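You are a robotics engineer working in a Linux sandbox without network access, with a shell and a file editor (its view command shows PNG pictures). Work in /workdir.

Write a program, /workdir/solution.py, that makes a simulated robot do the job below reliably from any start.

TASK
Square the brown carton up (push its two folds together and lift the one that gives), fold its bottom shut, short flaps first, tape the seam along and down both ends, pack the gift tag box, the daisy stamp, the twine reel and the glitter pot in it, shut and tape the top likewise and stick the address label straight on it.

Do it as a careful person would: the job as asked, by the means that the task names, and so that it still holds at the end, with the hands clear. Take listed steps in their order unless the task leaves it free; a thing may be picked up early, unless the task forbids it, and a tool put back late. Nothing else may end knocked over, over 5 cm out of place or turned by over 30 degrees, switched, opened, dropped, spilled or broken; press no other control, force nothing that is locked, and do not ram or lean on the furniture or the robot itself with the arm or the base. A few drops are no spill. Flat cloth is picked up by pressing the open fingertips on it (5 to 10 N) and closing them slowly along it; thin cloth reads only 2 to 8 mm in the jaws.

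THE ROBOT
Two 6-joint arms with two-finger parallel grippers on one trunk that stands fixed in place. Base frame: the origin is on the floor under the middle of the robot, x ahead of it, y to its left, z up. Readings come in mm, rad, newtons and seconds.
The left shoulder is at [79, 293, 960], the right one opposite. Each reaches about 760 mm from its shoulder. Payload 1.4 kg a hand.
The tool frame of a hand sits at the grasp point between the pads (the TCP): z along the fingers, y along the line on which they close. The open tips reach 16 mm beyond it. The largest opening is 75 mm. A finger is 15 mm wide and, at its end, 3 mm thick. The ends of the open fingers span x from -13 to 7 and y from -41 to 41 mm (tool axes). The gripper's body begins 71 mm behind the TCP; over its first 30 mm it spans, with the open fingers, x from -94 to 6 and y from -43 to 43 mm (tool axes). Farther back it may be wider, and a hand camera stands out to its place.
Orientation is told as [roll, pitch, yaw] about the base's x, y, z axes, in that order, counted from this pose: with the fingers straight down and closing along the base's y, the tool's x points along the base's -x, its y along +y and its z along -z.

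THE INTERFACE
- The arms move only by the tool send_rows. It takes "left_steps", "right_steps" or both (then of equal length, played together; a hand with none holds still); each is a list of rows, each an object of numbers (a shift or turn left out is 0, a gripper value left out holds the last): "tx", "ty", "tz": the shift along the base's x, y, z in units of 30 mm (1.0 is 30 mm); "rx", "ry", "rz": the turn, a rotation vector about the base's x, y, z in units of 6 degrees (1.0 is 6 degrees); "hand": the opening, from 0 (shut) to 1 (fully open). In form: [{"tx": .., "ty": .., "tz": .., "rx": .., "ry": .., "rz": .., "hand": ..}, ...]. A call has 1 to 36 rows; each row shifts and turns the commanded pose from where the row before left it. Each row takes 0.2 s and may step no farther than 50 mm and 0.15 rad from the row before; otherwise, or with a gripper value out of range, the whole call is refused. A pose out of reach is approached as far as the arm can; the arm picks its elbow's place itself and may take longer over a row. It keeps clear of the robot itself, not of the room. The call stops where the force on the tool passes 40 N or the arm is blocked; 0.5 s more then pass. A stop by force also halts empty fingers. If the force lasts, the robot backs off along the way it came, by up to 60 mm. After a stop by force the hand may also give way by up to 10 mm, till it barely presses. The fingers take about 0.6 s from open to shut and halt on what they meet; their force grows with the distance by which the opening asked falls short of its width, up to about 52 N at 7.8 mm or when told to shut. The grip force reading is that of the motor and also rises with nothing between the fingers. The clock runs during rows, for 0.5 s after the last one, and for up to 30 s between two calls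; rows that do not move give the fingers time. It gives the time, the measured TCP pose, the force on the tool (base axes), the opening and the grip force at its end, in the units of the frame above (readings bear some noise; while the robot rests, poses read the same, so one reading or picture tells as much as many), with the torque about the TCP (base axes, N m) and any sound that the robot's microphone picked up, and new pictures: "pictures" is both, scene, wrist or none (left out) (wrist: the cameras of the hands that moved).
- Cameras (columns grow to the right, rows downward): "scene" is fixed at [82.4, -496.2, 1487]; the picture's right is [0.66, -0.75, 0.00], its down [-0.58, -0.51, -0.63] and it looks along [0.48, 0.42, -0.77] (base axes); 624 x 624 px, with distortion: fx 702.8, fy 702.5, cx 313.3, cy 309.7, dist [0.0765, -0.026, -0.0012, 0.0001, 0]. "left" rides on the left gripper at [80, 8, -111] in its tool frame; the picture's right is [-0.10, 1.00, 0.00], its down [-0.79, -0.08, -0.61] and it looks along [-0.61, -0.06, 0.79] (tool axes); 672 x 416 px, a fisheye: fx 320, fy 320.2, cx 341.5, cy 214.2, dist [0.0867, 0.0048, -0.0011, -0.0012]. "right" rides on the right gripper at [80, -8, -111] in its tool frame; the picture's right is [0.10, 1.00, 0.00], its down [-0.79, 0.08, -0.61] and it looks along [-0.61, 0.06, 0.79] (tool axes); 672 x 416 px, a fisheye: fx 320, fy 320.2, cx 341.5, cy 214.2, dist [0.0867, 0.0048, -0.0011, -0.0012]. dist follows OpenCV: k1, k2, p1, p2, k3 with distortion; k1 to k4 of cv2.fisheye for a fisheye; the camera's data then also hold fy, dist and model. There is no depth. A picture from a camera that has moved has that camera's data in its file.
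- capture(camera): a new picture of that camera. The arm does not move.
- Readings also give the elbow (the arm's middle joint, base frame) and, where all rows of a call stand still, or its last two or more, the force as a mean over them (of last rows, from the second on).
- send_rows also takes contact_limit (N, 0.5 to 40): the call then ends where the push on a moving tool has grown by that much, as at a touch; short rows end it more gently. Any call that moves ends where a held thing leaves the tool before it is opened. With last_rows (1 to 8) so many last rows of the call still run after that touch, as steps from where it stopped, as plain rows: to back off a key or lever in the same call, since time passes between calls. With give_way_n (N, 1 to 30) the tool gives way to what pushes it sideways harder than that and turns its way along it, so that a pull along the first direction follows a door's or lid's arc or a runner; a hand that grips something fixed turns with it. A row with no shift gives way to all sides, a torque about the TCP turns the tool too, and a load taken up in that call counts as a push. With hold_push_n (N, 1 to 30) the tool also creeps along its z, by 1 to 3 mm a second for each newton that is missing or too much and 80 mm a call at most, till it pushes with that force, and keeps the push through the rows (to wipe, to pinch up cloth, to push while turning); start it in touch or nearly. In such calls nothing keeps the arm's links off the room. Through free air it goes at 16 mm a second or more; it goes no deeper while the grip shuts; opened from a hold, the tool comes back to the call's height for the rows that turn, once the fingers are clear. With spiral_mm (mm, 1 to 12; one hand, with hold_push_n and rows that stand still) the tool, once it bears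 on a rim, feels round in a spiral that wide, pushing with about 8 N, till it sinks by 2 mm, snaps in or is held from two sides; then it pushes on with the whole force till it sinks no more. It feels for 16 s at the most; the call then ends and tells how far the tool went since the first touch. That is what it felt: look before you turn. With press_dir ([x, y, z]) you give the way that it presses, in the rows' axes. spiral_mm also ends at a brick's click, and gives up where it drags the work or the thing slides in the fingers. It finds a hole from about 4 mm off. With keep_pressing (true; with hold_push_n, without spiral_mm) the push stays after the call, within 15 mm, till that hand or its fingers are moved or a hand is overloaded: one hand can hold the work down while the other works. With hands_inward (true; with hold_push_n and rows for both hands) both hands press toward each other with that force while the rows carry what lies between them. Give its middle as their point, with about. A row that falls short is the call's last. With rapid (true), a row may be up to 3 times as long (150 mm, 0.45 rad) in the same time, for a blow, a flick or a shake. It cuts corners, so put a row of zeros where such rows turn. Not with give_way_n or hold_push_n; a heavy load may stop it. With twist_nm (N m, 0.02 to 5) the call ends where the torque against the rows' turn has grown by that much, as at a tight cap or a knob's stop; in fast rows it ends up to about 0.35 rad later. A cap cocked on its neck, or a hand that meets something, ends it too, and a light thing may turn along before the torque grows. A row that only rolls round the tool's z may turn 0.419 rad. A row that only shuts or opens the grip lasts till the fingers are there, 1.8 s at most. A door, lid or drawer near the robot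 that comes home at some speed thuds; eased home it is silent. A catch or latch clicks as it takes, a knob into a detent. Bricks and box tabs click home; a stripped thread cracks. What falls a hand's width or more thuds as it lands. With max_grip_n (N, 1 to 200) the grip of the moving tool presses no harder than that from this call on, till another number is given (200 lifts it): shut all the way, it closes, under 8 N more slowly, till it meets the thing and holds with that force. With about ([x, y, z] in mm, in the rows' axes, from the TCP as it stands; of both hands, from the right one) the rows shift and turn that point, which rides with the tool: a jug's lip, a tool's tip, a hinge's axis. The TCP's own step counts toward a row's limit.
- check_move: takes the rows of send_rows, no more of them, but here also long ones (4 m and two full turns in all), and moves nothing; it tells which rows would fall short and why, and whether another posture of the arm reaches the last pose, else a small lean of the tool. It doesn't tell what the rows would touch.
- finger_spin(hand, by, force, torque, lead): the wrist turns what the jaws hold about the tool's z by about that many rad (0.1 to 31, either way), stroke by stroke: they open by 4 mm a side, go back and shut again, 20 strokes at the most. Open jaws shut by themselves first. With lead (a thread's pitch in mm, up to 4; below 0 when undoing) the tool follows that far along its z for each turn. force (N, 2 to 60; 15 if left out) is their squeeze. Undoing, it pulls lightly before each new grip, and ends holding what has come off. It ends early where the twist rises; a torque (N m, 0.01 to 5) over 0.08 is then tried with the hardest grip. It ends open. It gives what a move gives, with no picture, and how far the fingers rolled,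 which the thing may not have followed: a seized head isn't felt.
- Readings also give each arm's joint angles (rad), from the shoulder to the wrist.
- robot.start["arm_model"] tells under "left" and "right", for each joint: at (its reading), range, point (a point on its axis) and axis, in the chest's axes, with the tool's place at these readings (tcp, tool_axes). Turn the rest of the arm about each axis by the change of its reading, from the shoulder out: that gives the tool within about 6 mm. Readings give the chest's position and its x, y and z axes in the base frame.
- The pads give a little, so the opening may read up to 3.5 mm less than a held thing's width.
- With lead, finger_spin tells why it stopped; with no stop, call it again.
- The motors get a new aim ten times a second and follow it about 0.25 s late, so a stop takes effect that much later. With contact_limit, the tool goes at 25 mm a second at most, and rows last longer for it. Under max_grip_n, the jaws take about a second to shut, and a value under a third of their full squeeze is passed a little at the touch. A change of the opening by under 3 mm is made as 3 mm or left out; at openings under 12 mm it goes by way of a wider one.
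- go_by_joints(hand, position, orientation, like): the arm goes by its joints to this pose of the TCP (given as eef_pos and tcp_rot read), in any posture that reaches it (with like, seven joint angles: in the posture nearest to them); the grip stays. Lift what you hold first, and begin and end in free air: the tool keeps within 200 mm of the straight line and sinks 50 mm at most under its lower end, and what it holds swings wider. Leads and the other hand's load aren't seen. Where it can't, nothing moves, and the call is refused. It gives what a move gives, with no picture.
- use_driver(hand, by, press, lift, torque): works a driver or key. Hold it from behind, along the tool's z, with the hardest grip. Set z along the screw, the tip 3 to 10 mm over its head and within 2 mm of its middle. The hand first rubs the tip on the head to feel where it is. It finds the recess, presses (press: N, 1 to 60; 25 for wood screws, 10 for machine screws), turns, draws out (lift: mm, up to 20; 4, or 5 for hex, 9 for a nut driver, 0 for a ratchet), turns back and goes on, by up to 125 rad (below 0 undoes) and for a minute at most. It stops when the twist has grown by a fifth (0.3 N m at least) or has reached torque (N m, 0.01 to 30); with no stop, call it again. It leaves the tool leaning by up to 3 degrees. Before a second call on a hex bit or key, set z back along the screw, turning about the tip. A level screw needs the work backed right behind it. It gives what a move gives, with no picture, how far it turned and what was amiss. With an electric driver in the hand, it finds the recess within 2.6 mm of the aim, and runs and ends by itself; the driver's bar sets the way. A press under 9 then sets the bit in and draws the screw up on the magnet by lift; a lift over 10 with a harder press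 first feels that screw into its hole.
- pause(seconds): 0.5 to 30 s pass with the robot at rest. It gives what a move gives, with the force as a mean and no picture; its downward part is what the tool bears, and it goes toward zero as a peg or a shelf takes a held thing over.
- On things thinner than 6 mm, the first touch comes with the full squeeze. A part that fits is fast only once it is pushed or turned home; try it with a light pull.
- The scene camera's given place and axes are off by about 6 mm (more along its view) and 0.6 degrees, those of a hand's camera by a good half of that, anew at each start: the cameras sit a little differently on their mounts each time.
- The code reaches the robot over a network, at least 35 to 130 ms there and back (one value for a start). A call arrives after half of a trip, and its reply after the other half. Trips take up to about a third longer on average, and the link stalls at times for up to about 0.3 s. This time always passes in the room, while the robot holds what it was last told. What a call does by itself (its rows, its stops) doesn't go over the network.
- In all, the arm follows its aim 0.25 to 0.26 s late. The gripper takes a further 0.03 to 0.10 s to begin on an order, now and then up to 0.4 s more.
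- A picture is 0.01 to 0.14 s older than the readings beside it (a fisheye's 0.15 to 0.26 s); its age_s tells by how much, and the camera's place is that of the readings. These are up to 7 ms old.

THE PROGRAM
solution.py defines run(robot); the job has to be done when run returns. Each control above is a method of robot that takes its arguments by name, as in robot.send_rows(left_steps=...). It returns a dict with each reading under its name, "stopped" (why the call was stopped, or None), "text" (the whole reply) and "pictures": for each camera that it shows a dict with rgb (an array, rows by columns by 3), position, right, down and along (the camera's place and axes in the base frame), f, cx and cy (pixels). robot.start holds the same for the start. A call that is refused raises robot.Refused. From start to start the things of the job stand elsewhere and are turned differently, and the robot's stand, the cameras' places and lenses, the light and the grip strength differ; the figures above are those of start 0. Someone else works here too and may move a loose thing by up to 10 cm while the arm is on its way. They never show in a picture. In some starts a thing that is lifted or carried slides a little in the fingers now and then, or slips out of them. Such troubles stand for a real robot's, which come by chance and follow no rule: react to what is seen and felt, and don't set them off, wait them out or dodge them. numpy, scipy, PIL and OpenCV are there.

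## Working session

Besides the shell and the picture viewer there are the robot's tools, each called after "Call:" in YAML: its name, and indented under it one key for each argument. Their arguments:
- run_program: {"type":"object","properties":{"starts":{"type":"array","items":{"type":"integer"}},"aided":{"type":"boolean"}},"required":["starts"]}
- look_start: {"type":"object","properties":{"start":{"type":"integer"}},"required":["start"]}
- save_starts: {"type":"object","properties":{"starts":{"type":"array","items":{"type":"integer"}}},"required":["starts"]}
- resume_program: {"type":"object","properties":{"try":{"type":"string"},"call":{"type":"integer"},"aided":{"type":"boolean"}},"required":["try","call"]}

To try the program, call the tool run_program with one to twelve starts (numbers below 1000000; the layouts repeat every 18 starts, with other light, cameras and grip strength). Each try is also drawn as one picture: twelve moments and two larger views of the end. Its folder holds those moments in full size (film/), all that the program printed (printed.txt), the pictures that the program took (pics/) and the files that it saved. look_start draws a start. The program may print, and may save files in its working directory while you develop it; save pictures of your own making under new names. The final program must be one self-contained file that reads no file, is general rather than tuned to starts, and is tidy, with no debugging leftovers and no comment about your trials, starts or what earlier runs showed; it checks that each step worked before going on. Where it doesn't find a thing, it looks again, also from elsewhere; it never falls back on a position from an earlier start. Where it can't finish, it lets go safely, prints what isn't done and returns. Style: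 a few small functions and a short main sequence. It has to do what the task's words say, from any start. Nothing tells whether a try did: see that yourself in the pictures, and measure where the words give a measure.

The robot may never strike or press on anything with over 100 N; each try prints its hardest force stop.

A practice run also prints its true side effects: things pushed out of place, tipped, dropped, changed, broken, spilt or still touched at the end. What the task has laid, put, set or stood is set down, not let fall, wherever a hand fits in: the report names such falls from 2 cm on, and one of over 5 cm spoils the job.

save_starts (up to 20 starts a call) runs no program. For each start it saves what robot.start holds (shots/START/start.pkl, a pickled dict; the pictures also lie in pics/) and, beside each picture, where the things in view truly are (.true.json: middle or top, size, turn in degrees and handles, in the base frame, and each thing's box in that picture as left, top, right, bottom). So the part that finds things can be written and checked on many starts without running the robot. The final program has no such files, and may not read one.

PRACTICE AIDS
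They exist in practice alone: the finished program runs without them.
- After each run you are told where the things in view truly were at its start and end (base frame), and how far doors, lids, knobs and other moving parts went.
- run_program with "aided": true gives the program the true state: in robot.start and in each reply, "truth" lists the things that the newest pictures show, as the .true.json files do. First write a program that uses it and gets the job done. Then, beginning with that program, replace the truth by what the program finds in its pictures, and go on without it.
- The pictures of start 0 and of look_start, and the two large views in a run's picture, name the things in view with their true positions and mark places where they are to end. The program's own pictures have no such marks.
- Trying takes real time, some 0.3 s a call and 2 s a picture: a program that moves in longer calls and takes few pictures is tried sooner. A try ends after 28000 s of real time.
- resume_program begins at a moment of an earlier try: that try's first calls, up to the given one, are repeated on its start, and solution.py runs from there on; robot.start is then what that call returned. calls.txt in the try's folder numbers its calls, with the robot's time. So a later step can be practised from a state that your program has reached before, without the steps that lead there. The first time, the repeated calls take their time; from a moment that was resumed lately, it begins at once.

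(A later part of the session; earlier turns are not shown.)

```bash
cd /workdir; cat src/c_rig.py src/d_mat.py src/e_cal.py
```

```text
# ---------------------------------------------------------------- moving

def row(A, B, opening):
    step = [*(B[:3, 3] - A[:3, 3]) / 30, *np.degrees(rotvec(B[:3, :3] @ A[:3, :3].T)) / 6, opening]
    return dict(zip(("tx", "ty", "tz", "rx", "ry", "rz", "hand"), map(float, step)))


def with_push(goal):
    return goal if isinstance(goal, tuple) else (goal, np.zeros(3))


class Rig:
    """The robot with both arms, and what it knows of the room."""

    def __init__(self, robot):
        self.robot = robot
        self.left, self.right = self.arms = Arm("left"), Arm("right")
        self.mat = self.scene_camera = self.carton = self.former = None
        self.places, self.homes, self.packed, self.sounds = {}, {}, {}, ""
        self.least, self.gains = -2.5, 1
        self.take(robot.start)

    def take(self, reply):
        self.reply = reply
        self.sounds += "".join(line for line in reply["text"].splitlines() if line.startswith("heard:"))
        for arm in self.arms:
            arm.read(reply)

    def expect(self, fact, otherwise):
        if not fact:
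            raise Trouble(otherwise)

    def adopt(self, arm, merit, mark, path):
        """The path of a plan, if it leaves room enough."""
        note("plan", arm.side, round(merit, 1), round(mark, 1))
        if mark < self.least:
            raise Trouble(f"the {arm.side} hand cannot get at its work")
        return path

    def choose(self, arm, paths, things, opening, cost=0, but=()):
        return self.adopt(arm, *best(arm, paths, self.fixtures(*things, but=but), opening, cost))

    def either(self, plans):
        """The arm that has the better plan, and its path."""
        arm = max(plans, key=lambda arm: plans[arm][0])
        return arm, self.adopt(arm, *plans[arm])

    def play(self, tracks, **options):
        """Sends poses, one a row, for one or both arms. Returns why it was stopped, if it was."""
        aims = {arm: [arm.aim] for arm in tracks}
        for poses in zip(*tracks.values()):
            n = int(np.max([gap(aims[arm][-1], T) / vec(48, 8.3) for arm, T in zip(tracks, poses)])) + 1
            for arm, T in zip(tracks, poses):
                aims[arm] += list(slide(aims[arm][-1], T, np.arange(1, n + 1) / n))
        for first in range(0, len(aims[arm]) - 1, 36):
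            parts = {arm: aims[arm][first:first + 37] for arm in tracks}
            rows = {arm.side + "_steps": [row(A, B, arm.opening) for A, B in zip(part, part[1:])] for arm, part in parts.items()}
            self.take(self.robot.send_rows(**rows, **options))
            short = re.search(r"out of reach.*?row (\d+)", self.reply["text"])
            for arm, part in parts.items():
                arm.aim = part[int(short[1]) - 1 if short else -1]
            if self.reply["stopped"]:
                note("STOPPED", self.reply["stopped"])
                for arm in self.arms:
                    arm.push = np.zeros(3)
                    arm.accept()
                    arm.aim = arm.reading
                return self.reply["stopped"]
            if short:
                note("STOPPED", "short", [gap(arm.aim, aims[arm][-1]) for arm in tracks])
                return None if all(within(arm.aim, aims[arm][-1], 35, 12) for arm in tracks) else "out of reach"
        return None

    def follow(self, paths, speed=30, **options):
        """Moves arms through true poses, each alone or with the force to push with, at speed mm a row."""
        tracks = {arm: [] for arm in paths}
        for goals in zip(*[map(with_push, path) for path in paths.values()]):
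            far = np.max([(*gap(arm.goal, T), np.linalg.norm(push - arm.push)) for arm, (T, push) in zip(paths, goals)], axis=0)
            n = int(max(far[0] / speed, far[1] / min(speed / 3, 6.5), far[2] / 3)) + 1
            for arm, (T, push) in zip(paths, goals):
                start, before = arm.goal, arm.push
                tracks[arm] += [arm.command(between(start, T, k / n), before + (push - before) * k / n) for k in range(1, n + 1)]
        return self.play(tracks, **options)

    def go(self, paths, speed=30, **options):
        """Like follow, where a stop means that something went wrong."""
        stopped = self.follow(paths, speed, **options)
        self.expect(not stopped, f"a hand was stopped: {stopped}")

    def move(self, goals, speed=30, within=None):
        """Moves hands through free air, and goes on correcting till they are within so many mm."""
        for _ in range(4):
            self.go({arm: [T] for arm, T in goals.items()}, speed)
            for arm in goals:
                arm.accept()
            if not within or all(gap(arm.goal, T)[0] < within for arm, T in goals.items()):
                break

    def work(self, paths, speed=10, within=5, most=7, helper=None):
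        """Follows paths of (pose, push) against a resistance. Each push but the helper's is mended by up to so many newtons as its hand lags."""
        extras = {arm: np.zeros(3) for arm in paths}
        for goals in zip(*paths.values()):
            for attempt in range(3):
                stopped = self.follow({arm: [(T, push + extras[arm])] for arm, (T, push) in zip(paths, goals)}, speed)
                self.expect(attempt < 2 or not stopped, f"a hand was stopped at work: {stopped}")
                lags = {arm: arm.lag() for arm in paths if arm is not helper}
                for arm, (_, more) in lags.items():
                    extras[arm] = (extras[arm] + 0.8 * more) / max(np.linalg.norm(extras[arm] + 0.8 * more) / most, 1) * (not stopped)
                if not stopped and all(np.linalg.norm(short) < within for short, _ in lags.values()):
                    break
            brief(self, *[x for arm in paths for x in (arm.side[0], arm.lag()[0], arm.push)])

    def other(self, arm):
        return self.arms[arm is self.left]

    def fixtures(self, *things, but=()):
        """The blocks of the room, with these further ones."""
        return [part for name, T in self.places.items() if name not in but for part in blocks_of(name, T)] + list(things)

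    def around(self, arm, *things):
        """All that an arm has to keep clear of on its way: the room, the carton, the other arm and these blocks."""
        return self.fixtures(*arm_blocks(self.other(arm)), *(self.carton.blocks() if self.carton else ()), *things)

    def travel(self, arm, goal, things=(), speed=40, within=None):
        """Takes a hand to a pose by a clear way."""
        q, path = arm.joints(arm.goal)[0], []
        for via in route(arm, goal, self.around(arm, *things)):
            count = int(np.abs(via - q).max() / 0.04) + 1
            poses = arm.frames(q + (via - q) * np.linspace(0, 1, count + 1)[1:, None])[-1]
            for T, following in zip(poses, [*poses[1:], None]):
                far = following is None or gap(path[-1] if path else arm.goal, following) / vec(speed, 6.5)
                if np.max(far) >= 1:
                    path.append(T)
            q, path = via, path + path[-1:]
        self.go({arm: path}, speed)
        arm.accept()
        if within and gap(arm.goal, goal)[0] > within:
            self.move({arm: goal}, within=within)

    def grip(self, openings, rows=3, **options):
        for arm, opening in openings.items():
            arm.opening = opening
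        self.play({arm: [arm.aim] * rows for arm in openings}, **options)

    def wait(self, seconds):
        self.take(self.robot.pause(seconds=seconds))

    def park(self, *arms):
        self.move({arm: pose((270, -arm.sign * 300, 1010), turn(Y, -15) @ DOWN) for arm in arms}, speed=45)

    def rest(self, *arms):
        """Takes hands out of the way: to a clear place on their own side, where they hide the least from the scene camera."""
        outs = np.arange(125, -21, -5)
        watched = apply(self.mat, [*itertools.product(range(-230, 91, 80), range(-380, 381, 40), (0, 170))])
        for arm in arms:
            poses = pose(arm.base, turn(Z, -arm.sign * outs)) @ pose((220, 0, 70), turn(Y, -20) @ DOWN)
            rooms = room_left(arm, arm.joints(poses)[0], self.around(arm))
            hides = vec(*[hidden(self.scene_camera[:3, 3], watched, arm_blocks(arm, T, 1)).mean() for T in poses])
            goal = poses[np.argmax(np.minimum(rooms, 30) - 30 * ndimage.maximum_filter1d(hides, 3) - np.abs(outs - 65 - 25 * arm.sign) / 50)]
            if not within(arm.goal, goal, 30, 10):
                self.travel(arm, goal)

    def look(self, arm=None):
        """A picture of the scene camera or of a hand's camera, with the arms marked in it."""
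        if arm is None:
            view = View(self.robot.capture(camera="scene")["pictures"]["scene"], self.scene_camera, self.gains)
        else:
            self.wait(0.5)
            view = View(self.robot.capture(camera=arm.side)["pictures"][arm.side], gains=arm.gains)
            view.T = arm.camera(view, arm.reading)
        for each in self.arms:
            centres, radii = balls(each, each.joints(each.now())[0], each.width / 75)
            apart = np.linalg.norm(centres - view.T[:3, 3], axis=1) > 3 * radii + 45
            view.cover(centres[apart], radii[apart] + (1 if each is arm else 5))
        return view


class Rehearsal(Rig):
    """A copy of the rig that only imagines its moves, and keeps the worst mark of its plans."""

    def __init__(self, rig, least):
        vars(self).update(copy.deepcopy({**vars(rig), "robot": None, "reply": None}), least=least, worst=99)

    def adopt(self, arm, merit, mark, path):
        self.worst = min(self.worst, mark)
        return super().adopt(arm, merit, mark, path)

    def follow(self, paths, *_, **__):
        for arm, path in paths.items():
            arm.goal = with_push(path[-1])[0]

    def move(self, goals, *_, **__):
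        self.follow({arm: [T] for arm, T in goals.items()})

    def travel(self, arm, goal, things=(), **_):
        route(arm, goal, self.around(arm, *things))
        arm.goal = goal

    def skip(self, *_, **__):
        pass

    work = follow
    play = wait = expect = skip


def rehearsed(rig, options, step, enough=1.5):
    """The first of the options with which a step goes well in thought, or else the one with which it goes best."""
    least, chosen = rig.least + 1, None
    for option in options:
        trial = Rehearsal(rig, least)
        try:
            step(trial, option)
        except Trouble:
            continue
        least, chosen = trial.worst, option
        if least > enough:
            break
    if chosen is None:
        raise Trouble("there is no place where the hands can do the work")
    note("rehearsed", step.__name__, [k for k, option in enumerate(options) if option is chosen], round(least, 1))
    return chosen


# ---------------------------------------------------------------- the cutting mat as a measuring target

MAT = vec(200, 230)
GRID = 20.0
MAT_COLOUR = vec(83, 130, 108)


def hsv(rgb):
    """Hue in degrees, saturation and value from 0 to 1."""
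    return cv2.split(cv2.cvtColor(cv2.GaussianBlur(rgb, (3, 3), 0).astype(np.float32) / 255, cv2.COLOR_RGB2HSV))


def green(view):
    h, s, v = hsv(view.rgb)
    return ((h > 115) & (h < 178) & (s > 0.17) & (v > 0.08)).astype(np.float32)


def balance(views):
    """The gains for red, green and blue that give the mat its usual colour in a camera's pictures."""
    return MAT_COLOUR / np.median(np.concatenate([view.rgb[green(view) > 0] for view in views] + [[MAT_COLOUR]]), axis=0)


def grid_marks(view, mat, reach):
    """Where the mat's lines show: points on them, their normals, and the pixels at which they were found."""
    nx, ny = np.round(MAT / GRID - 1, 1)
    xs, ys = GRID * np.arange(-nx, nx + 0.1), GRID * np.arange(-ny, ny + 0.1)
    points = [(x, y + GRID / 2, 0) for x in xs for y in ys[:-1]]
    normals = [X] * len(points)
    points += [(x + GRID / 2, y, 0) for x in xs[:-1] for y in ys]
    normals += [Y] * (len(points) - len(normals))
    points, normals = np.array(points), np.array(normals)
    across = np.arange(-reach - 3, reach + 3.01, 0.5)
    along = np.cross(Z, normals)[:, None, None] * np.linspace(-6, 6, 9)[:, None]
    patch = apply(mat, points[:, None, None] + normals[:, None, None] * across[:, None, None] + along)
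    clear = view.sample(green(view), patch).mean((1, 2)) > 0.97
    light = np.log(view.sample(view.rgb.astype(np.float32).sum(2), patch).mean(2) + 1)
    light = cv2.GaussianBlur(light, (0, 0), 1.2, sigmaY=0.01)
    ridge = light[:, 6:-6] - (light[:, :-12] + light[:, 12:]) / 2
    top = np.clip(ridge.argmax(1), 1, ridge.shape[1] - 2)
    a, b, c = (ridge[np.arange(len(top)), top + k] for k in (-1, 0, 1))
    offset = across[6:-6][top] + 0.25 * (a - c) / np.minimum(a - 2 * b + c, -1e-6)
    found, beside = (view.project(apply(mat, points + normals * (offset[:, None] + k))) for k in (0, GRID))
    good = clear & (b > 0.02) & (b >= a) & (b >= c) & (np.linalg.norm(found - beside, axis=1) > 7)
    return apply(mat, points[good]), normals[good] @ mat[:3, :3].T, found[good]


def line_errors(view, T, points, normals, pixels):
    """Pixel distances of found marks from the lines on which they belong."""
    at = view.project(points, T)
    tangent = unit(view.project(points + np.cross(Z, normals), T) - at + 1e-9)
    return (pixels - at)[:, 0] * tangent[:, 1] - (pixels - at)[:, 1] * tangent[:, 0]


def lock_on_grid(view, mat, reaches=(7, 4, 3)):
    """Moves the view's camera till the grid fits. Returns the marks that fit."""
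    for reach in reaches:
        marks = grid_marks(view, mat, reach)
        if len(marks[0]) < 25:
            return None

        def errors(six):
            return np.r_[line_errors(view, view.T @ nudge(six), *marks), six[:3] / 40, six[3:] * 10]

        fit = least_squares(errors, np.zeros(6), loss="cauchy", f_scale=reach / 6, x_scale=[1, 1, 1, 0.003, 0.003, 0.003])
        view.T = view.T @ nudge(fit.x)
    good = np.abs(fit.fun[:-6]) < 1.0
    return [part[good] for part in marks] if good.sum() >= 25 and good.mean() > 0.7 else None


def find_mat(view):
    """The mat's pose, with x pointing away from the robot. Corrects the view's camera by the grid."""
    xs, ys = np.arange(0, 1100, 2.0), np.arange(-700, 800, 2.0)
    seen = view.rectify(green(view), pose((0, 0, TABLE)), xs, ys) > 0.5
    seen = cv2.morphologyEx(seen.astype(np.uint8), cv2.MORPH_OPEN, np.ones((3, 3)))
    rows, cols = np.nonzero(seen)
    if len(rows) < 3000:
        return None
    points = np.column_stack([xs[cols], ys[rows]])[::3]
    best = 0, None
    for degrees in np.arange(-70, 70, 0.5):
        R = turn(Z, degrees)[:2, :2]
        score, middle = 0, []
        for values, half in zip((points @ R).T, MAT.astype(int)):
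            counts = np.bincount((values + 1500).astype(int), minlength=3000).astype(float)
            rise = np.convolve(counts, np.r_[np.ones(6), -2 * np.ones(6)], "same")
            fall = np.convolve(counts, np.r_[-2 * np.ones(6), np.ones(6)], "same")
            both = rise[:-2 * half] + fall[2 * half:] + 0.1 * (counts.cumsum()[2 * half:] - counts.cumsum()[:-2 * half])
            score += both.max()
            middle.append(both.argmax() + half - 1500)
        if score > best[0]:
            best = score, flat_pose(*R @ middle, degrees)
    mat = best[1]
    if not lock_on_grid(view, mat):
        return None
    slip = view.told @ inv(view.T)
    yaw = flat_pose(0, 0, heading(slip), 0)
    moved = np.mean([apply(slip, p) - apply(yaw, p) for p in (mat[:3, 3], view.T[:3, 3])], axis=0)
    back = pose(moved * (1, 1, 0), yaw[:3, :3])
    view.T = back @ view.T
    return back @ mat


def tan(view):
    h, s, v = hsv(view.rgb)
    return ((h > 15) & (h < 55) & (s > 0.2) & (v > 0.15)).astype(np.float32)


def mat_map(view, mat):
    """The table seen from above, 2 mm a pixel: 1 on the bare mat, -1 off it, 0 where unknown."""
    span = np.arange(-500, 500, 2.0)
    chart = view.rectify(green(view) - tan(view), mat, span, span)
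    chart[np.abs(span) > MAT[1]] = -1
    chart[:, np.abs(span) > MAT[0]] = -1
    return chart


def catch_grid(view, mat, doubt):
    """Tries tilts, turns and heights of the camera till the mat's lines fall on one lattice, and shifts that onto the grid."""
    light = np.log(view.rgb.astype(np.float32).sum(2) + 1)
    ridge = cv2.GaussianBlur(light, (0, 0), 0.8) - cv2.GaussianBlur(light, (0, 0), 2.5)
    T = inv(mat) @ view.T
    rows, cols = np.nonzero((ridge > 0.012) & (cv2.erode(green(view), np.ones((11, 11))) > 0))
    if len(rows) < 300:
        return False
    rays = view.rays(np.column_stack([cols, rows])) @ mat[:3, :3]
    rays = rays[-rays[:, 2] > T[2, 3] / 520]
    rays = rays[::len(rays) // 700 + 1].astype(np.float32)
    tilts, best = np.arange(-doubt, doubt + 0.1), (-1,)
    trials = [(turn(Z, yaw), T[2, 3] + lift) for yaw in tilts[::2] for lift in range(-21, 22, 7)]
    spread = np.float32([R[:2, :2] * height * 2 * np.pi / GRID for R, height in trials])
    for R in (turn(X, a) @ turn(Y, b) for a in tilts for b in tilts):
        d = rays @ R.T.astype(np.float32)
        phase = spread @ (d[:, :2] / -d[:, 2:]).T
        waves = np.cos(phase).sum(2) + 1j * np.sin(phase).sum(2)
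        k = np.abs(waves).sum(1).argmax()
        if np.abs(waves[k]).sum() > best[0]:
            best = np.abs(waves[k]).sum(), trials[k][0] @ R, trials[k][1], np.angle(waves[k])
    _, R, height, phase = best
    place = T[:2, 3] + wrap(MAT - phase * GRID / (2 * np.pi) - T[:2, 3], GRID)
    view.T = mat @ pose((*place, height), R @ T[:3, :3])
    return True


def choose_cell(view, mat, chart):
    """Shifts the camera by whole cells to where the mat's outline fits the chart."""
    kind = (green(view) - tan(view))[2::4, 2::4]
    rows, cols = np.nonzero(kind)
    hits = apply(inv(mat), view.at_height(np.column_stack([cols, rows]) * 4 + 2, TABLE))[:, :2]
    shifts = [GRID * vec(i, j) for i in range(-2, 3) for j in range(-2, 3)]
    scores = [ndimage.map_coordinates(chart, ((hits + shift + 500) / 2).T[::-1], order=0) @ kind[rows, cols] for shift in shifts]
    view.T = pose(mat[:3, :2] @ shifts[np.argmax(scores)]) @ view.T


def lock_hand_view(view, mat, chart):
    """Finds a hand camera's true pose from the mat. Returns the marks that fit, or None."""
    if not catch_grid(view, mat, 8):
        return None
    choose_cell(view, mat, chart)
    marks = lock_on_grid(view, mat, (5, 3, 3))
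    return marks if marks and len(marks[0]) > 60 and line_errors(view, view.T, *marks).std() < 0.33 else None


def survey_poses(rig, arm, mount):
    """Hand poses of varied posture from which the camera sees the bare part of the mat."""
    poses = []
    for tilt, swing, roll, height in ((5, 0, 0, 270), (10, 25, 55, 250), (25, -10, 85, 300), (0, -25, 30, 230),
                                      (30, 0, -10, 330), (5, -25, -55, 250), (20, 15, -85, 290), (0, 25, -30, 230)):
        options = []
        for more in range(0, 50, 5):
            for spot in ((60, 0), (60, 100), (60, -100), (0, 0), (0, 130), (0, -130), (-80, 130), (-80, -130)):
                target = apply(rig.mat, (*spot, 0))
                R = turn(Z, arm.bearing(target)) @ turn(Y, -tilt - more) @ turn(X, swing) @ turn(Z, roll) @ DOWN
                look = R @ mount[:3, :3] @ unit(vec(0, -0.3, 1))
                T = pose(target + look * height / max(-look[2], 0.5) * -1 - R @ mount[:3, 3], R)
                if arm.margin(T) > 0.12 and T[2, 3] > TABLE + 110 and apply(inv(rig.mat), T[:3, 3])[0] < 60 and T[0, 3] > 220:
                    options.append((more + np.hypot(spot[0] - 60, spot[1]) / 8, T))
        if options:
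            poses.append(min(options, key=lambda option: option[0])[1])
    return poses


def fit_arm(arm, shots, mat, chart):
    """Fits the arm's errors to its pictures of the mat. Returns how many of them agree with the fit."""
    shots = [(view, reading) for view, reading in shots if lock_hand_view(view, mat, chart)]

    def misses(x):
        offs = [inv(view.T) @ arm.camera(view, reading, x * SPREAD) for view, reading in shots]
        return np.reshape([np.r_[T[:3, 3] / 0.6, rotvec(T[:3, :3]) / 0.002] for T in offs], (-1, 6))

    x = np.zeros(len(SPREAD))
    for loss in ("soft_l1", "linear"):
        x = least_squares(lambda x: np.r_[misses(x).ravel(), x], x, loss=loss, max_nfev=25).x
        note(np.linalg.norm(misses(x), axis=1))
        shots = [shot for shot, miss in zip(shots, misses(x)) if np.linalg.norm(miss) < 7]
    arm.errors = x * SPREAD
    return len(shots)


def calibrate(rig):
    """Measures the scene camera and both arms against the mat."""
    rig.park(*rig.arms)
    rig.gains = 1
    scene = rig.look()
    rig.gains = balance([scene])
    scene.tint(rig.gains)
    rig.mat = find_mat(scene)
    rig.expect(rig.mat is not None, "the cutting mat was not found")
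    rig.scene_camera = scene.T
    chart = mat_map(scene, rig.mat)
    for arm in rig.arms:
        arm.gains = 1
        mount = inv(arm.reading) @ rig.look(arm).told
        shots = []
        for T in survey_poses(rig, arm, mount):
            rig.follow({arm: [T]}, speed=45)
            arm.accept()
            shots.append((rig.look(arm), arm.reading))
        arm.gains = balance([view for view, _ in shots])
        for view, _ in shots:
            view.tint(arm.gains)
        agree = fit_arm(arm, shots, rig.mat, chart)
        note(arm.side, len(shots), agree, np.degrees(arm.errors[:6]), arm.errors[6:9], arm.errors[12:15])
        rig.expect(agree >= 4, f"the {arm.side} arm could not be measured against the mat")
        rig.park(arm)
```

```bash
cd /workdir; cat src/e_find.py src/f_a_model.py src/f_b_see.py
```

```text
# ---------------------------------------------------------------- finding things by their colours and shapes

def box(x0, x1, y0, y1):
    return vec([x0, y0], [x1, y0], [x1, y1], [x0, y1])


def disc(radius, at=(0, 0)):
    return at + radius * turn(Z, np.arange(0, 360, 10))[:, :2, 0]


def coloured(view, hues=(0, 360), saturations=(0, 1), values=(0, 1), gaps=1):
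    """The pixels of a colour, with gaps of so many pixels closed."""
    h, s, v = hsv(view.rgb)
    mask = ((h - hues[0]) % 360 <= hues[1] - hues[0]) & (s >= saturations[0]) & (s <= saturations[1]) & (v >= values[0]) & (v <= values[1])
    return cv2.morphologyEx(np.uint8(mask), cv2.MORPH_CLOSE, cv2.getStructuringElement(cv2.MORPH_ELLIPSE, (int(gaps) | 1,) * 2)) > 0


def darker(view, reach):
    """The pixels that are much darker than most within so many pixels."""
    light = view.rgb.max(2)
    return light < 0.75 * cv2.medianBlur(light, 2 * int(reach / 2) + 3)


def layers_of(name, view, scale):
    """A thing as layers from the bottom up, each (the pixels of its colour if it has one, bottom, top, outline). Scale is in pixels a mm."""
    if name == "gun":
        blue, orange = coloured(view, (195, 290), (0.1, 1), (0.12, 1)), coloured(view, (12, 45), (0.55, 1), (0.25, 1))
        return [(blue, 14, 14, box(-153, -20, -28, -4)), (orange, -24, 24, disc(54, (37, 12))), (blue, 27, 27, disc(37, (37, 12)))]
    if name == "feeder":
        return [(coloured(view, saturations=(0, 0.5), values=(0, 0.4)), -70, -5, box(-30, 82, -55, 55)), *layers_of("label", view, scale)]
    if name == "label":
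        return [(coloured(view, saturations=(0, 0.2), values=(0.55, 1), gaps=12 * scale), 0, 0, box(-57, 57, -38, 38))]
    if name == "tray":
        return [(tan(view) + green(view) == 0, 6, 6, box(-90, 90, -90, 90))]
    if name == "gift tag box":
        return [(coloured(view, (165, 200), (0.22, 1), (0.12, 1), 16 * scale), 0, 28, box(-35, 35, -22.5, 22.5))]
    if name == "daisy stamp":
        return [(coloured(view, (15, 55), (0.2, 0.7), (0.36, 1)), 4, 25, box(-25, 25, -18, 18)), (coloured(view, (-60, 90), values=(0, 0.38)), 25, 25, disc(12))]
    if name == "twine reel":
        return [(coloured(view, (-25, 14), (0.45, 1), (0.1, 1)), 2, 32, disc(18.5)), (None, 33, 34, disc(22)), (darker(view, 20 * scale), 34, 34, disc(4.8))]
    return [(coloured(view, (30, 60), (0.62, 1), (0.2, 1)), 0, 23, disc(19)), (coloured(view, (0, 360), (0, 0.25), (0, 0.4), 9 * scale), 23, 34, disc(20))]


def stamps_of(parts, size, rim):
    """Patterns for layers, each given as polygons and hiding those after it: positive inside it, negative on a rim around it."""
    ring, drawn, stamps = cv2.getStructuringElement(cv2.MORPH_ELLIPSE, (2 * rim + 1,) * 2), np.zeros((size, size), np.uint8), []
    for polygons in parts:
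        above = drawn.copy()
        for polygon in polygons:
            cv2.fillPoly(drawn, [np.int32(16 * polygon)], 1, shift=4)
        shape = np.float32(drawn - above)
        inner, outer = shape - 0.7 * cv2.erode(shape, ring), cv2.dilate(shape, ring) - shape
        stamps.append((inner / (inner.sum() + 1) - outer / (outer.sum() + 1)) * np.sqrt(inner.sum()))
    return stamps


def match(view, name, guess, reach, angles, step, rim=8):
    """The pose near a guess in which a thing fits a picture best, and how well it fits where it is not hidden: 1 is perfect."""
    eye = apply(inv(guess), view.T[:3, 3])
    layers = layers_of(name, view, view.focal[0] / np.linalg.norm(eye))[::-1]
    level = layers[0][2]
    slices = [[eye[:2] + (outline @ turn(Z, angle)[:2, :2].T - eye[:2]) * ((eye[2] - level) / (eye[2] - np.linspace(bottom, top, 12)))[:, None, None]
               for _, bottom, top, outline in layers] for angle in angles]
    size = int((max(np.abs(part).max() for parts in slices for part in parts) + rim) / step) + 1
    span = step * np.arange(-size - int(reach / step), size + int(reach / step) + 1)
    telling = [k for k, layer in enumerate(layers) if layer[0] is not None]
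    charts = np.array([view.rectify((2 * layers[k][0].astype(np.float32) - 1) * view.clear, guess @ pose(level * Z), span, span) for k in telling])
    stamps = np.array([stamps_of([part / step + size for part in parts], 2 * size + 1, int(rim / step)) for parts in slices])[:, telling]
    scores = np.array([sum(cv2.matchTemplate(*pair, cv2.TM_CCORR) for pair in zip(charts, each)) / np.abs(each).sum() for each in stamps])
    scores -= np.abs(angles)[:, None, None] / 3000
    top = np.unravel_index(scores.argmax(), scores.shape)
    nearby = tuple(slice(max(i - 3, 0), i + 4) for i in top)
    k, row, column = np.array(ndimage.center_of_mass(np.maximum(scores[nearby] - scores[top] + 0.02, 0))) + [part.start for part in nearby]
    products = stamps[top[0]] * charts[:, top[1]:top[1] + 2 * size + 1, top[2]:top[2] + 2 * size + 1]
    shown = np.abs(products[-1]).sum() >= 0.25 * np.abs(stamps[top[0], -1]).sum()
    place = guess @ flat_pose(span[size] + step * column, span[size] + step * row, np.interp(k, range(len(angles)), angles), 0)
    return place, shown * products.sum() / max(np.abs(products).sum(), 0.6 * np.abs(stamps[top[0]]).sum())


def spot(view, name, guess, reach=150):
    """Searches a picture for a thing, first widely and then finely. If it fits badly, the picture is tried lighter and darker."""
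    widest, fits = {"twine reel": 0, "glitter pot": 0, "gift tag box": 90, "daisy stamp": 90}.get(name, 40), []
    for gain in (1, 1.55, 0.75):
        shown = copy.copy(view)
        shown.tint(gain)
        place, _ = match(shown, name, guess, reach, np.arange(-widest, widest + 1, 5), 2)
        fits.append(match(shown, "label" if name == "feeder" else name, place, 8, np.arange(-6, 7) if widest else [0], 0.8))
        if fits[-1][1] > 0.62:
            break
    return max(fits, key=lambda fit: fit[1])


def find_leaflet(view, mat):
    """The frame of the leaning leaflet, at its lower edge."""
    xs, ys = np.arange(90, 300, 2.0), np.arange(-120, 160, 5.0)
    white = view.rectify(coloured(view, saturations=(0, 0.22), values=(0.4, 1)).astype(np.float32), mat, xs, ys)
    edge = xs[np.argmax(cv2.blur(white, (5, 1)) > 0.7, axis=1)] - 3
    slope, place = stats.siegelslopes(edge, ys)
    return mat @ flat_pose(place, 0, -np.degrees(np.arctan(slope)), 0) @ pose(-10 * X, turn(Y, 42))


def find(rig, name, arm=None, reach=150):
    """Looks for a thing near where it was thought to be, with the scene camera or a hand's. Tells whether it was seen."""
    if rig.robot is None:
        return True
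    view = rig.look(arm)
    place, score = spot(view, name, rig.places[name], reach)
    noted(rig, name, view, place, score)
    seen = score > (0.38 if within(place, rig.places[name], 22, 10) else 0.48)
    if seen:
        rig.places[name] = place
    return seen


def reach_for(rig, arm, name, way_to, opening):
    """Brings the open hand over a thing, looks from there and follows it if it has been moved. Returns the way down to it."""
    rig.grip({arm: opening})
    for _ in range(4):
        place = rig.places[name]
        way = way_to(place)
        rig.travel(arm, way[0], within=2)
        rig.expect((way[0] @ pose((80, 0, -111)))[2, 3] > TABLE + 130 and find(rig, name, arm, 110) or find(rig, name), f"the {name} is not to be seen")
        if within(place, rig.places[name], 10, 8):
            return rig.places[name] @ inv(place) @ way
    raise Trouble(f"the {name} does not stay in one place")


def set_free(rig, arm, opening):
    """Opens the hand on a thing that it has set down, notes its place and draws back."""
    name, place = arm.load, arm.goal @ inv(arm.grip)
    arm.unload()
    rig.go({arm: [arm.goal]})
    rig.grip({arm: opening}, max_grip_n=200)
    rig.move({arm: above(arm, arm.goal, 50)}, speed=15, within=6)
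    rig.places[name] = flat_pose(*place[:2, 3], heading(place), TABLE + (29 if name == "gun" else 2))


def put_back(rig, arm):
    """Sets the thing in a hand down where it was taken."""
    rig.travel(arm, above(arm, arm.taken_at, 30), speed=25)
    rig.move({arm: arm.taken_at}, speed=6)
    set_free(rig, arm, min(arm.width / 75 + 0.35, 1))


# ---------------------------------------------------------------- the carton

HALF = vec(78.5, 108.5, 51)
BOARD, FLAP, SLOT, TOP = 3.5, 76.0, 6.0, 53.0
FLAT, OPENED = -86.5, -48.5
UNSQUARED = (FLAT, -77, -67, -57.5, OPENED, -40)
PANELS = list(itertools.product(("short", "long"), (1, -1)))


class Carton:
    """The opened carton. Its frame sits in the middle: x across the seam, y along it, z to the end that is worked on."""

    def __init__(self, T, shear=0.0, folds=None):
        self.T, self.shear = T, shear
        self.folds = folds or {(kind, side, end): 0.0 for kind, side in PANELS for end in (1, -1)}

    def moved(self, T=None, shear=None):
        return Carton(self.T if T is None else T, self.shear if shear is None else shear, dict(self.folds))

    def stands(self):
        return abs(self.T[2, 2]) > 0.5

    def wall(self, kind, side):
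        """A wall's frame: x along it, y out of its outer face, z to the end that is worked on."""
        slant = turn(Z, self.shear)
        if kind == "short":
            return self.T @ pose(side * (HALF[1] - BOARD / 2) * Y, slant @ turn(Z, 90 - 90 * side))
        return self.T @ pose(slant @ X * side * (HALF[0] - BOARD / 2), turn(Z, -90 * side))

    def flap(self, kind, side, angle=None, end=1):
        """A flap's frame: x along its crease, y out of its outer face, z to its free edge."""
        crease = pose((HALF[2] - 4 * (kind == "short")) * Z, turn(X, self.folds[kind, side, end] if angle is None else angle))
        return self.wall(kind, side) @ pose(R=turn(Y, 90 - 90 * end)) @ crease

    def blocks(self, but=()):
        parts = []
        for kind, side in PANELS:
            wall = vec(HALF[0], BOARD / 2, HALF[2] - 4) if kind == "short" else vec(HALF[1], BOARD / 2, HALF[2])
            parts.append(block(self.wall(kind, side), -wall, wall))
            parts += [block(self.flap(kind, side, end=end), (SLOT - wall[0], -BOARD / 2, 0), (wall[0] - SLOT, BOARD / 2, FLAP))
                      for end in (1, -1) if (kind, side, end) not in but]
        return parts


def lying(front, shear):
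    """The carton on its side, given the place of the wall that lies on the mat."""
    return Carton(front @ pose(BOARD / 2 * Z, turn(Y, -90)) @ pose(turn(Z, shear) @ X * (HALF[0] - BOARD / 2)), shear)


def underside(carton):
    """The place of the wall on which a lying carton rests."""
    return carton.T @ inv(lying(np.eye(4), carton.shear).T)


# ---------------------------------------------------------------- seeing the carton

def hidden(eye, points, blocks):
    """Whether the line from the eye to each point passes through a block."""
    found = np.zeros(len(points), bool)
    for T, half in blocks:
        start = apply(T, eye)
        ends = (np.stack([-half, half])[:, None] - start) / (apply(T, points) - start + 1e-9)
        found |= ends.min(0).max(1) < np.minimum(ends.max(0).min(1), 1)
    return found


def outline(view, blocks):
    """Points on the visible rims of blocks: each one's block, its place in that block, the way out of it, and whether only the room lies beyond."""
    eye, marks = view.T[:3, 3], []
    for k, (T, half) in enumerate(blocks):
        for axis, signs in itertools.product(np.nonzero(half > 10)[0], ((1, 1), (1, -1), (-1, 1), (-1, -1))):
            corner = np.insert(signs, axis, 0)
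            if (corner * apply(T, eye) > half).sum() == 1:
                for local in corner * half + np.arange(4 - half[axis], half[axis] - 3, 7)[:, None] * np.eye(3)[axis]:
                    out = unit(np.cross(T[axis, :3], apply(inv(T), local) - eye))
                    marks.append((k, local, out * np.sign(out @ (corner @ T[:3, :3]))))
    owners, places, outs = map(np.array, zip(*marks))
    points = on_blocks(blocks, owners, places)
    seen = ~hidden(eye, points + 0.3 * outs + 3 * unit(eye - points), blocks)
    return owners[seen], places[seen], outs[seen], ~hidden(eye, 2 * (points + 2.5 * outs) - eye, blocks)[seen]


def on_blocks(blocks, owners, places):
    frames = inv(np.array([T for T, _ in blocks], float))[owners]
    return np.einsum("nij,nj->ni", frames[:, :3, :3], places) + frames[:, :3, 3]


def varied(carton, x):
    """The carton shifted by x[0:2], turned by x[2], sheared by x[3] and with its upper flaps bent by x[4:8]."""
    middle = carton.T[:3, 3]
    slant = (turn(Z, carton.shear + x[3]) - turn(Z, carton.shear)) @ X * (HALF[0] - BOARD / 2)
    other = carton.moved(pose(middle + (*x[:2], 0), turn(Z, x[2])) @ pose(-middle) @ carton.T @ pose(slant), carton.shear + x[3])
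    for (kind, side), more in zip(PANELS, x[4:]):
        other.folds[kind, side, 1] += more
    return other


def search_carton(view, carton, reach, turns, shear):
    """The carton with this shear, at that place nearby where its outline lies on edges and parts brown from the rest best."""
    kind = cv2.blur((2 * tan(view) - 1) * view.clear, (3, 3))
    tones = tones_of(view)
    edges = cv2.blur(np.minimum(np.linalg.norm(cv2.morphologyEx(tones, cv2.MORPH_GRADIENT, np.ones((3, 3))), axis=2) / 0.3, 1), (5, 5)) * view.clear
    shifts = vec(*itertools.product(np.arange(-reach, reach + 1, 6), np.arange(-reach, reach + 1, 6), [0]))
    options = []
    for turned in turns:
        blocks = varied(carton, (0, 0, turned, shear - carton.shear)).blocks()
        owners, places, outs, outer = outline(view, blocks)
        points, outs = on_blocks(blocks, owners, places)[outer][::2] + shifts[:, None], outs[outer][::2]
        scores = (view.sample(kind, points - 5 * outs) - view.sample(kind, points + 5 * outs) + view.sample(edges, points)).mean(1)
        scores -= np.linalg.norm(shifts, axis=1) / 1000 + abs(turned) / 300
        options.append((scores.max(), (*shifts[scores.argmax(), :2], turned, shear - carton.shear)))
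    return varied(carton, max(options)[1])


def find_edges(view, tones, carton, reach):
    """For the points of the outline that no arm hides: their blocks, places, ways out, the strongest edge near each, its weight, and which are outer ones."""
    blocks = carton.blocks()
    owners, places, outs, outer = outline(view, blocks)
    points, across = on_blocks(blocks, owners, places), np.arange(-reach - 1.5, reach + 1.6, 0.5)
    along = unit(np.cross(outs, points - view.T[:3, 3]))[:, None, None] * vec(-3, -1, 1, 3)[:, None]
    patch = points[:, None, None] + outs[:, None, None] * across[:, None, None] + along
    colours = view.sample(tones, patch).mean(2)
    steps = np.linalg.norm(colours[:, 6:] - colours[:, :-6], axis=2)
    top = (steps * (1 - 0.5 * (across[3:-3] / reach) ** 2)).argmax(1)
    weights = np.clip(steps[np.arange(len(top)), top] / 0.3, 0, 1) * (top > 0) * (top < steps.shape[1] - 1)
    seen = view.sample(view.clear, patch).min((1, 2)) > 0.5
    return [part[seen] for part in (owners, places, outs, points + across[3:-3][top, None] * outs, weights, outer)]


def tones_of(view):
    """Brightness and two colour differences, in which an edge counts the same in light and in shade."""
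    r, g, b = np.log(cv2.split(cv2.GaussianBlur(view.rgb.astype(np.float32), (0, 0), 0.7) + 12))
    return np.dstack([0.2 * (r + g + b), r - g, (r + g) / 2 - b])


def fit_carton(view, carton):
    """Fits the carton to the edges in a picture. Returns it, and how much of its outline was found and how much was missed."""
    x, tones = np.zeros(8), tones_of(view)
    spread = vec(20, 20, 10, 4 if carton.stands() else 0.01 + 0.5 * (carton.shear > -80), *[6 if carton.folds[kind, side, 1] < 70 else 0.01 for kind, side in PANELS])
    for reach in (9, 7, 5, 3, 3):
        owners, places, outs, found, weights, outer = find_edges(view, tones, varied(carton, x), reach)

        def misses(x):
            return np.r_[weights * (0.6 + 0.4 * outer) * ((on_blocks(varied(carton, x).blocks(), owners, places) - found) * outs).sum(1), 2 * x / spread]

        fit = least_squares(misses, x, lambda x: np.column_stack([misses(x + 0.2 * e) for e in np.eye(8)]) / 0.2 - misses(x)[:, None] / 0.2,
                            loss="soft_l1", f_scale=0.7, x_scale=spread, max_nfev=6)
        x = fit.x
    good = (np.abs(fit.fun[:-8]) < 1.5 * weights) & (weights > 0.25)
    return varied(carton, x), good[outer].sum(), (~good)[outer].sum()


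def flap_angle(view, carton, kind, side):
    """The angle of an upper flap at which the carton's edges show best."""
    tones, options = tones_of(view), []
    for angle in range(-12, 136 if kind == "short" else int(carton.folds[kind, side, 1]) + 3, 3):
        trial = carton.moved()
        trial.folds[kind, side, 1] = angle
        options.append(((find_edges(view, tones, trial, 2.5)[4] - 0.3).sum() - abs(angle - carton.folds[kind, side, 1]) / 15, angle))
    return max(options)[1]


def sight_carton(view, carton, shears=None):
    """The carton as a picture shows it, sought first where it was and then all around. None, if it does not show well."""
    fits = []
    for reach, turns, doubt in ((18, (-6, 0, 6), 0), (114, range(-36, 37, 6), 25)):
        fits += [(*fit_carton(view, search_carton(view, carton, reach, turns, shear)), doubt) for shear in shears or [carton.shear]]
        fitted, found, missed, _ = max(fits, key=lambda fit: fit[1] - fit[2] - fit[3] - 2 * abs(fit[0].shear - carton.shear))
        note("  fit", reach, [(round(f[0].shear), *f[1:3]) for f in fits])
        if found > 50 + 4 * missed:
            break
    return carton.moved(fitted.T, fitted.shear) if found > 45 + 1.4 * missed else None


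def locate(rig, flaps=(), shears=None):
    """Measures where the carton is, and how these flaps stand. If an arm is in the way, the free hands go aside first.
    A carton that was to be turned over may also lie as it did before."""
    if rig.robot is None:
        return
    for aside in (False, True):
        rig.rest(*[arm for arm in rig.arms if aside and arm.taken_at is None])
        view = rig.look()
        seen = sight_carton(view, rig.carton, shears)
        if seen and (aside or view.sample(view.clear, apply(seen.T, HALF * vec(*itertools.product((-1, 0, 1), repeat=3)))[None]).mean() > 0.6 + 0.2 * bool(flaps)):
            break
    seen = seen or rig.former and sight_carton(view, rig.former, UNSQUARED if rig.former.shear < -20 else None)
    rig.expect(seen, "the carton is not to be seen as it should stand")
    rig.former = None
    for kind, side in flaps:
        seen.folds[kind, side, 1] = flap_angle(view, seen, kind, side)
    located(rig, view, seen)
    vars(rig.carton).update(vars(seen))


def glance(rig):
    """Measures the carton without moving an arm, if enough of it shows."""
    view = rig.robot and rig.look()
    seen = view and sight_carton(view, rig.carton)
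    if seen:
        located(rig, view, seen)
        vars(rig.carton).update(vars(seen))


def approach(rig, plans, within_mm=2):
    """Takes hands to the first poses of their plans, and makes sure that the carton has not been moved meanwhile."""
    for arm, plan in plans.items():
        rig.travel(arm, plan[0], within=within_mm)
    seen = rig.robot and sight_carton(rig.look(), rig.carton)
    note("approach", seen and gap(seen.T, rig.carton.T))
    rig.expect(not seen or within(seen.T, rig.carton.T, 12, 6), "the carton was moved")
```

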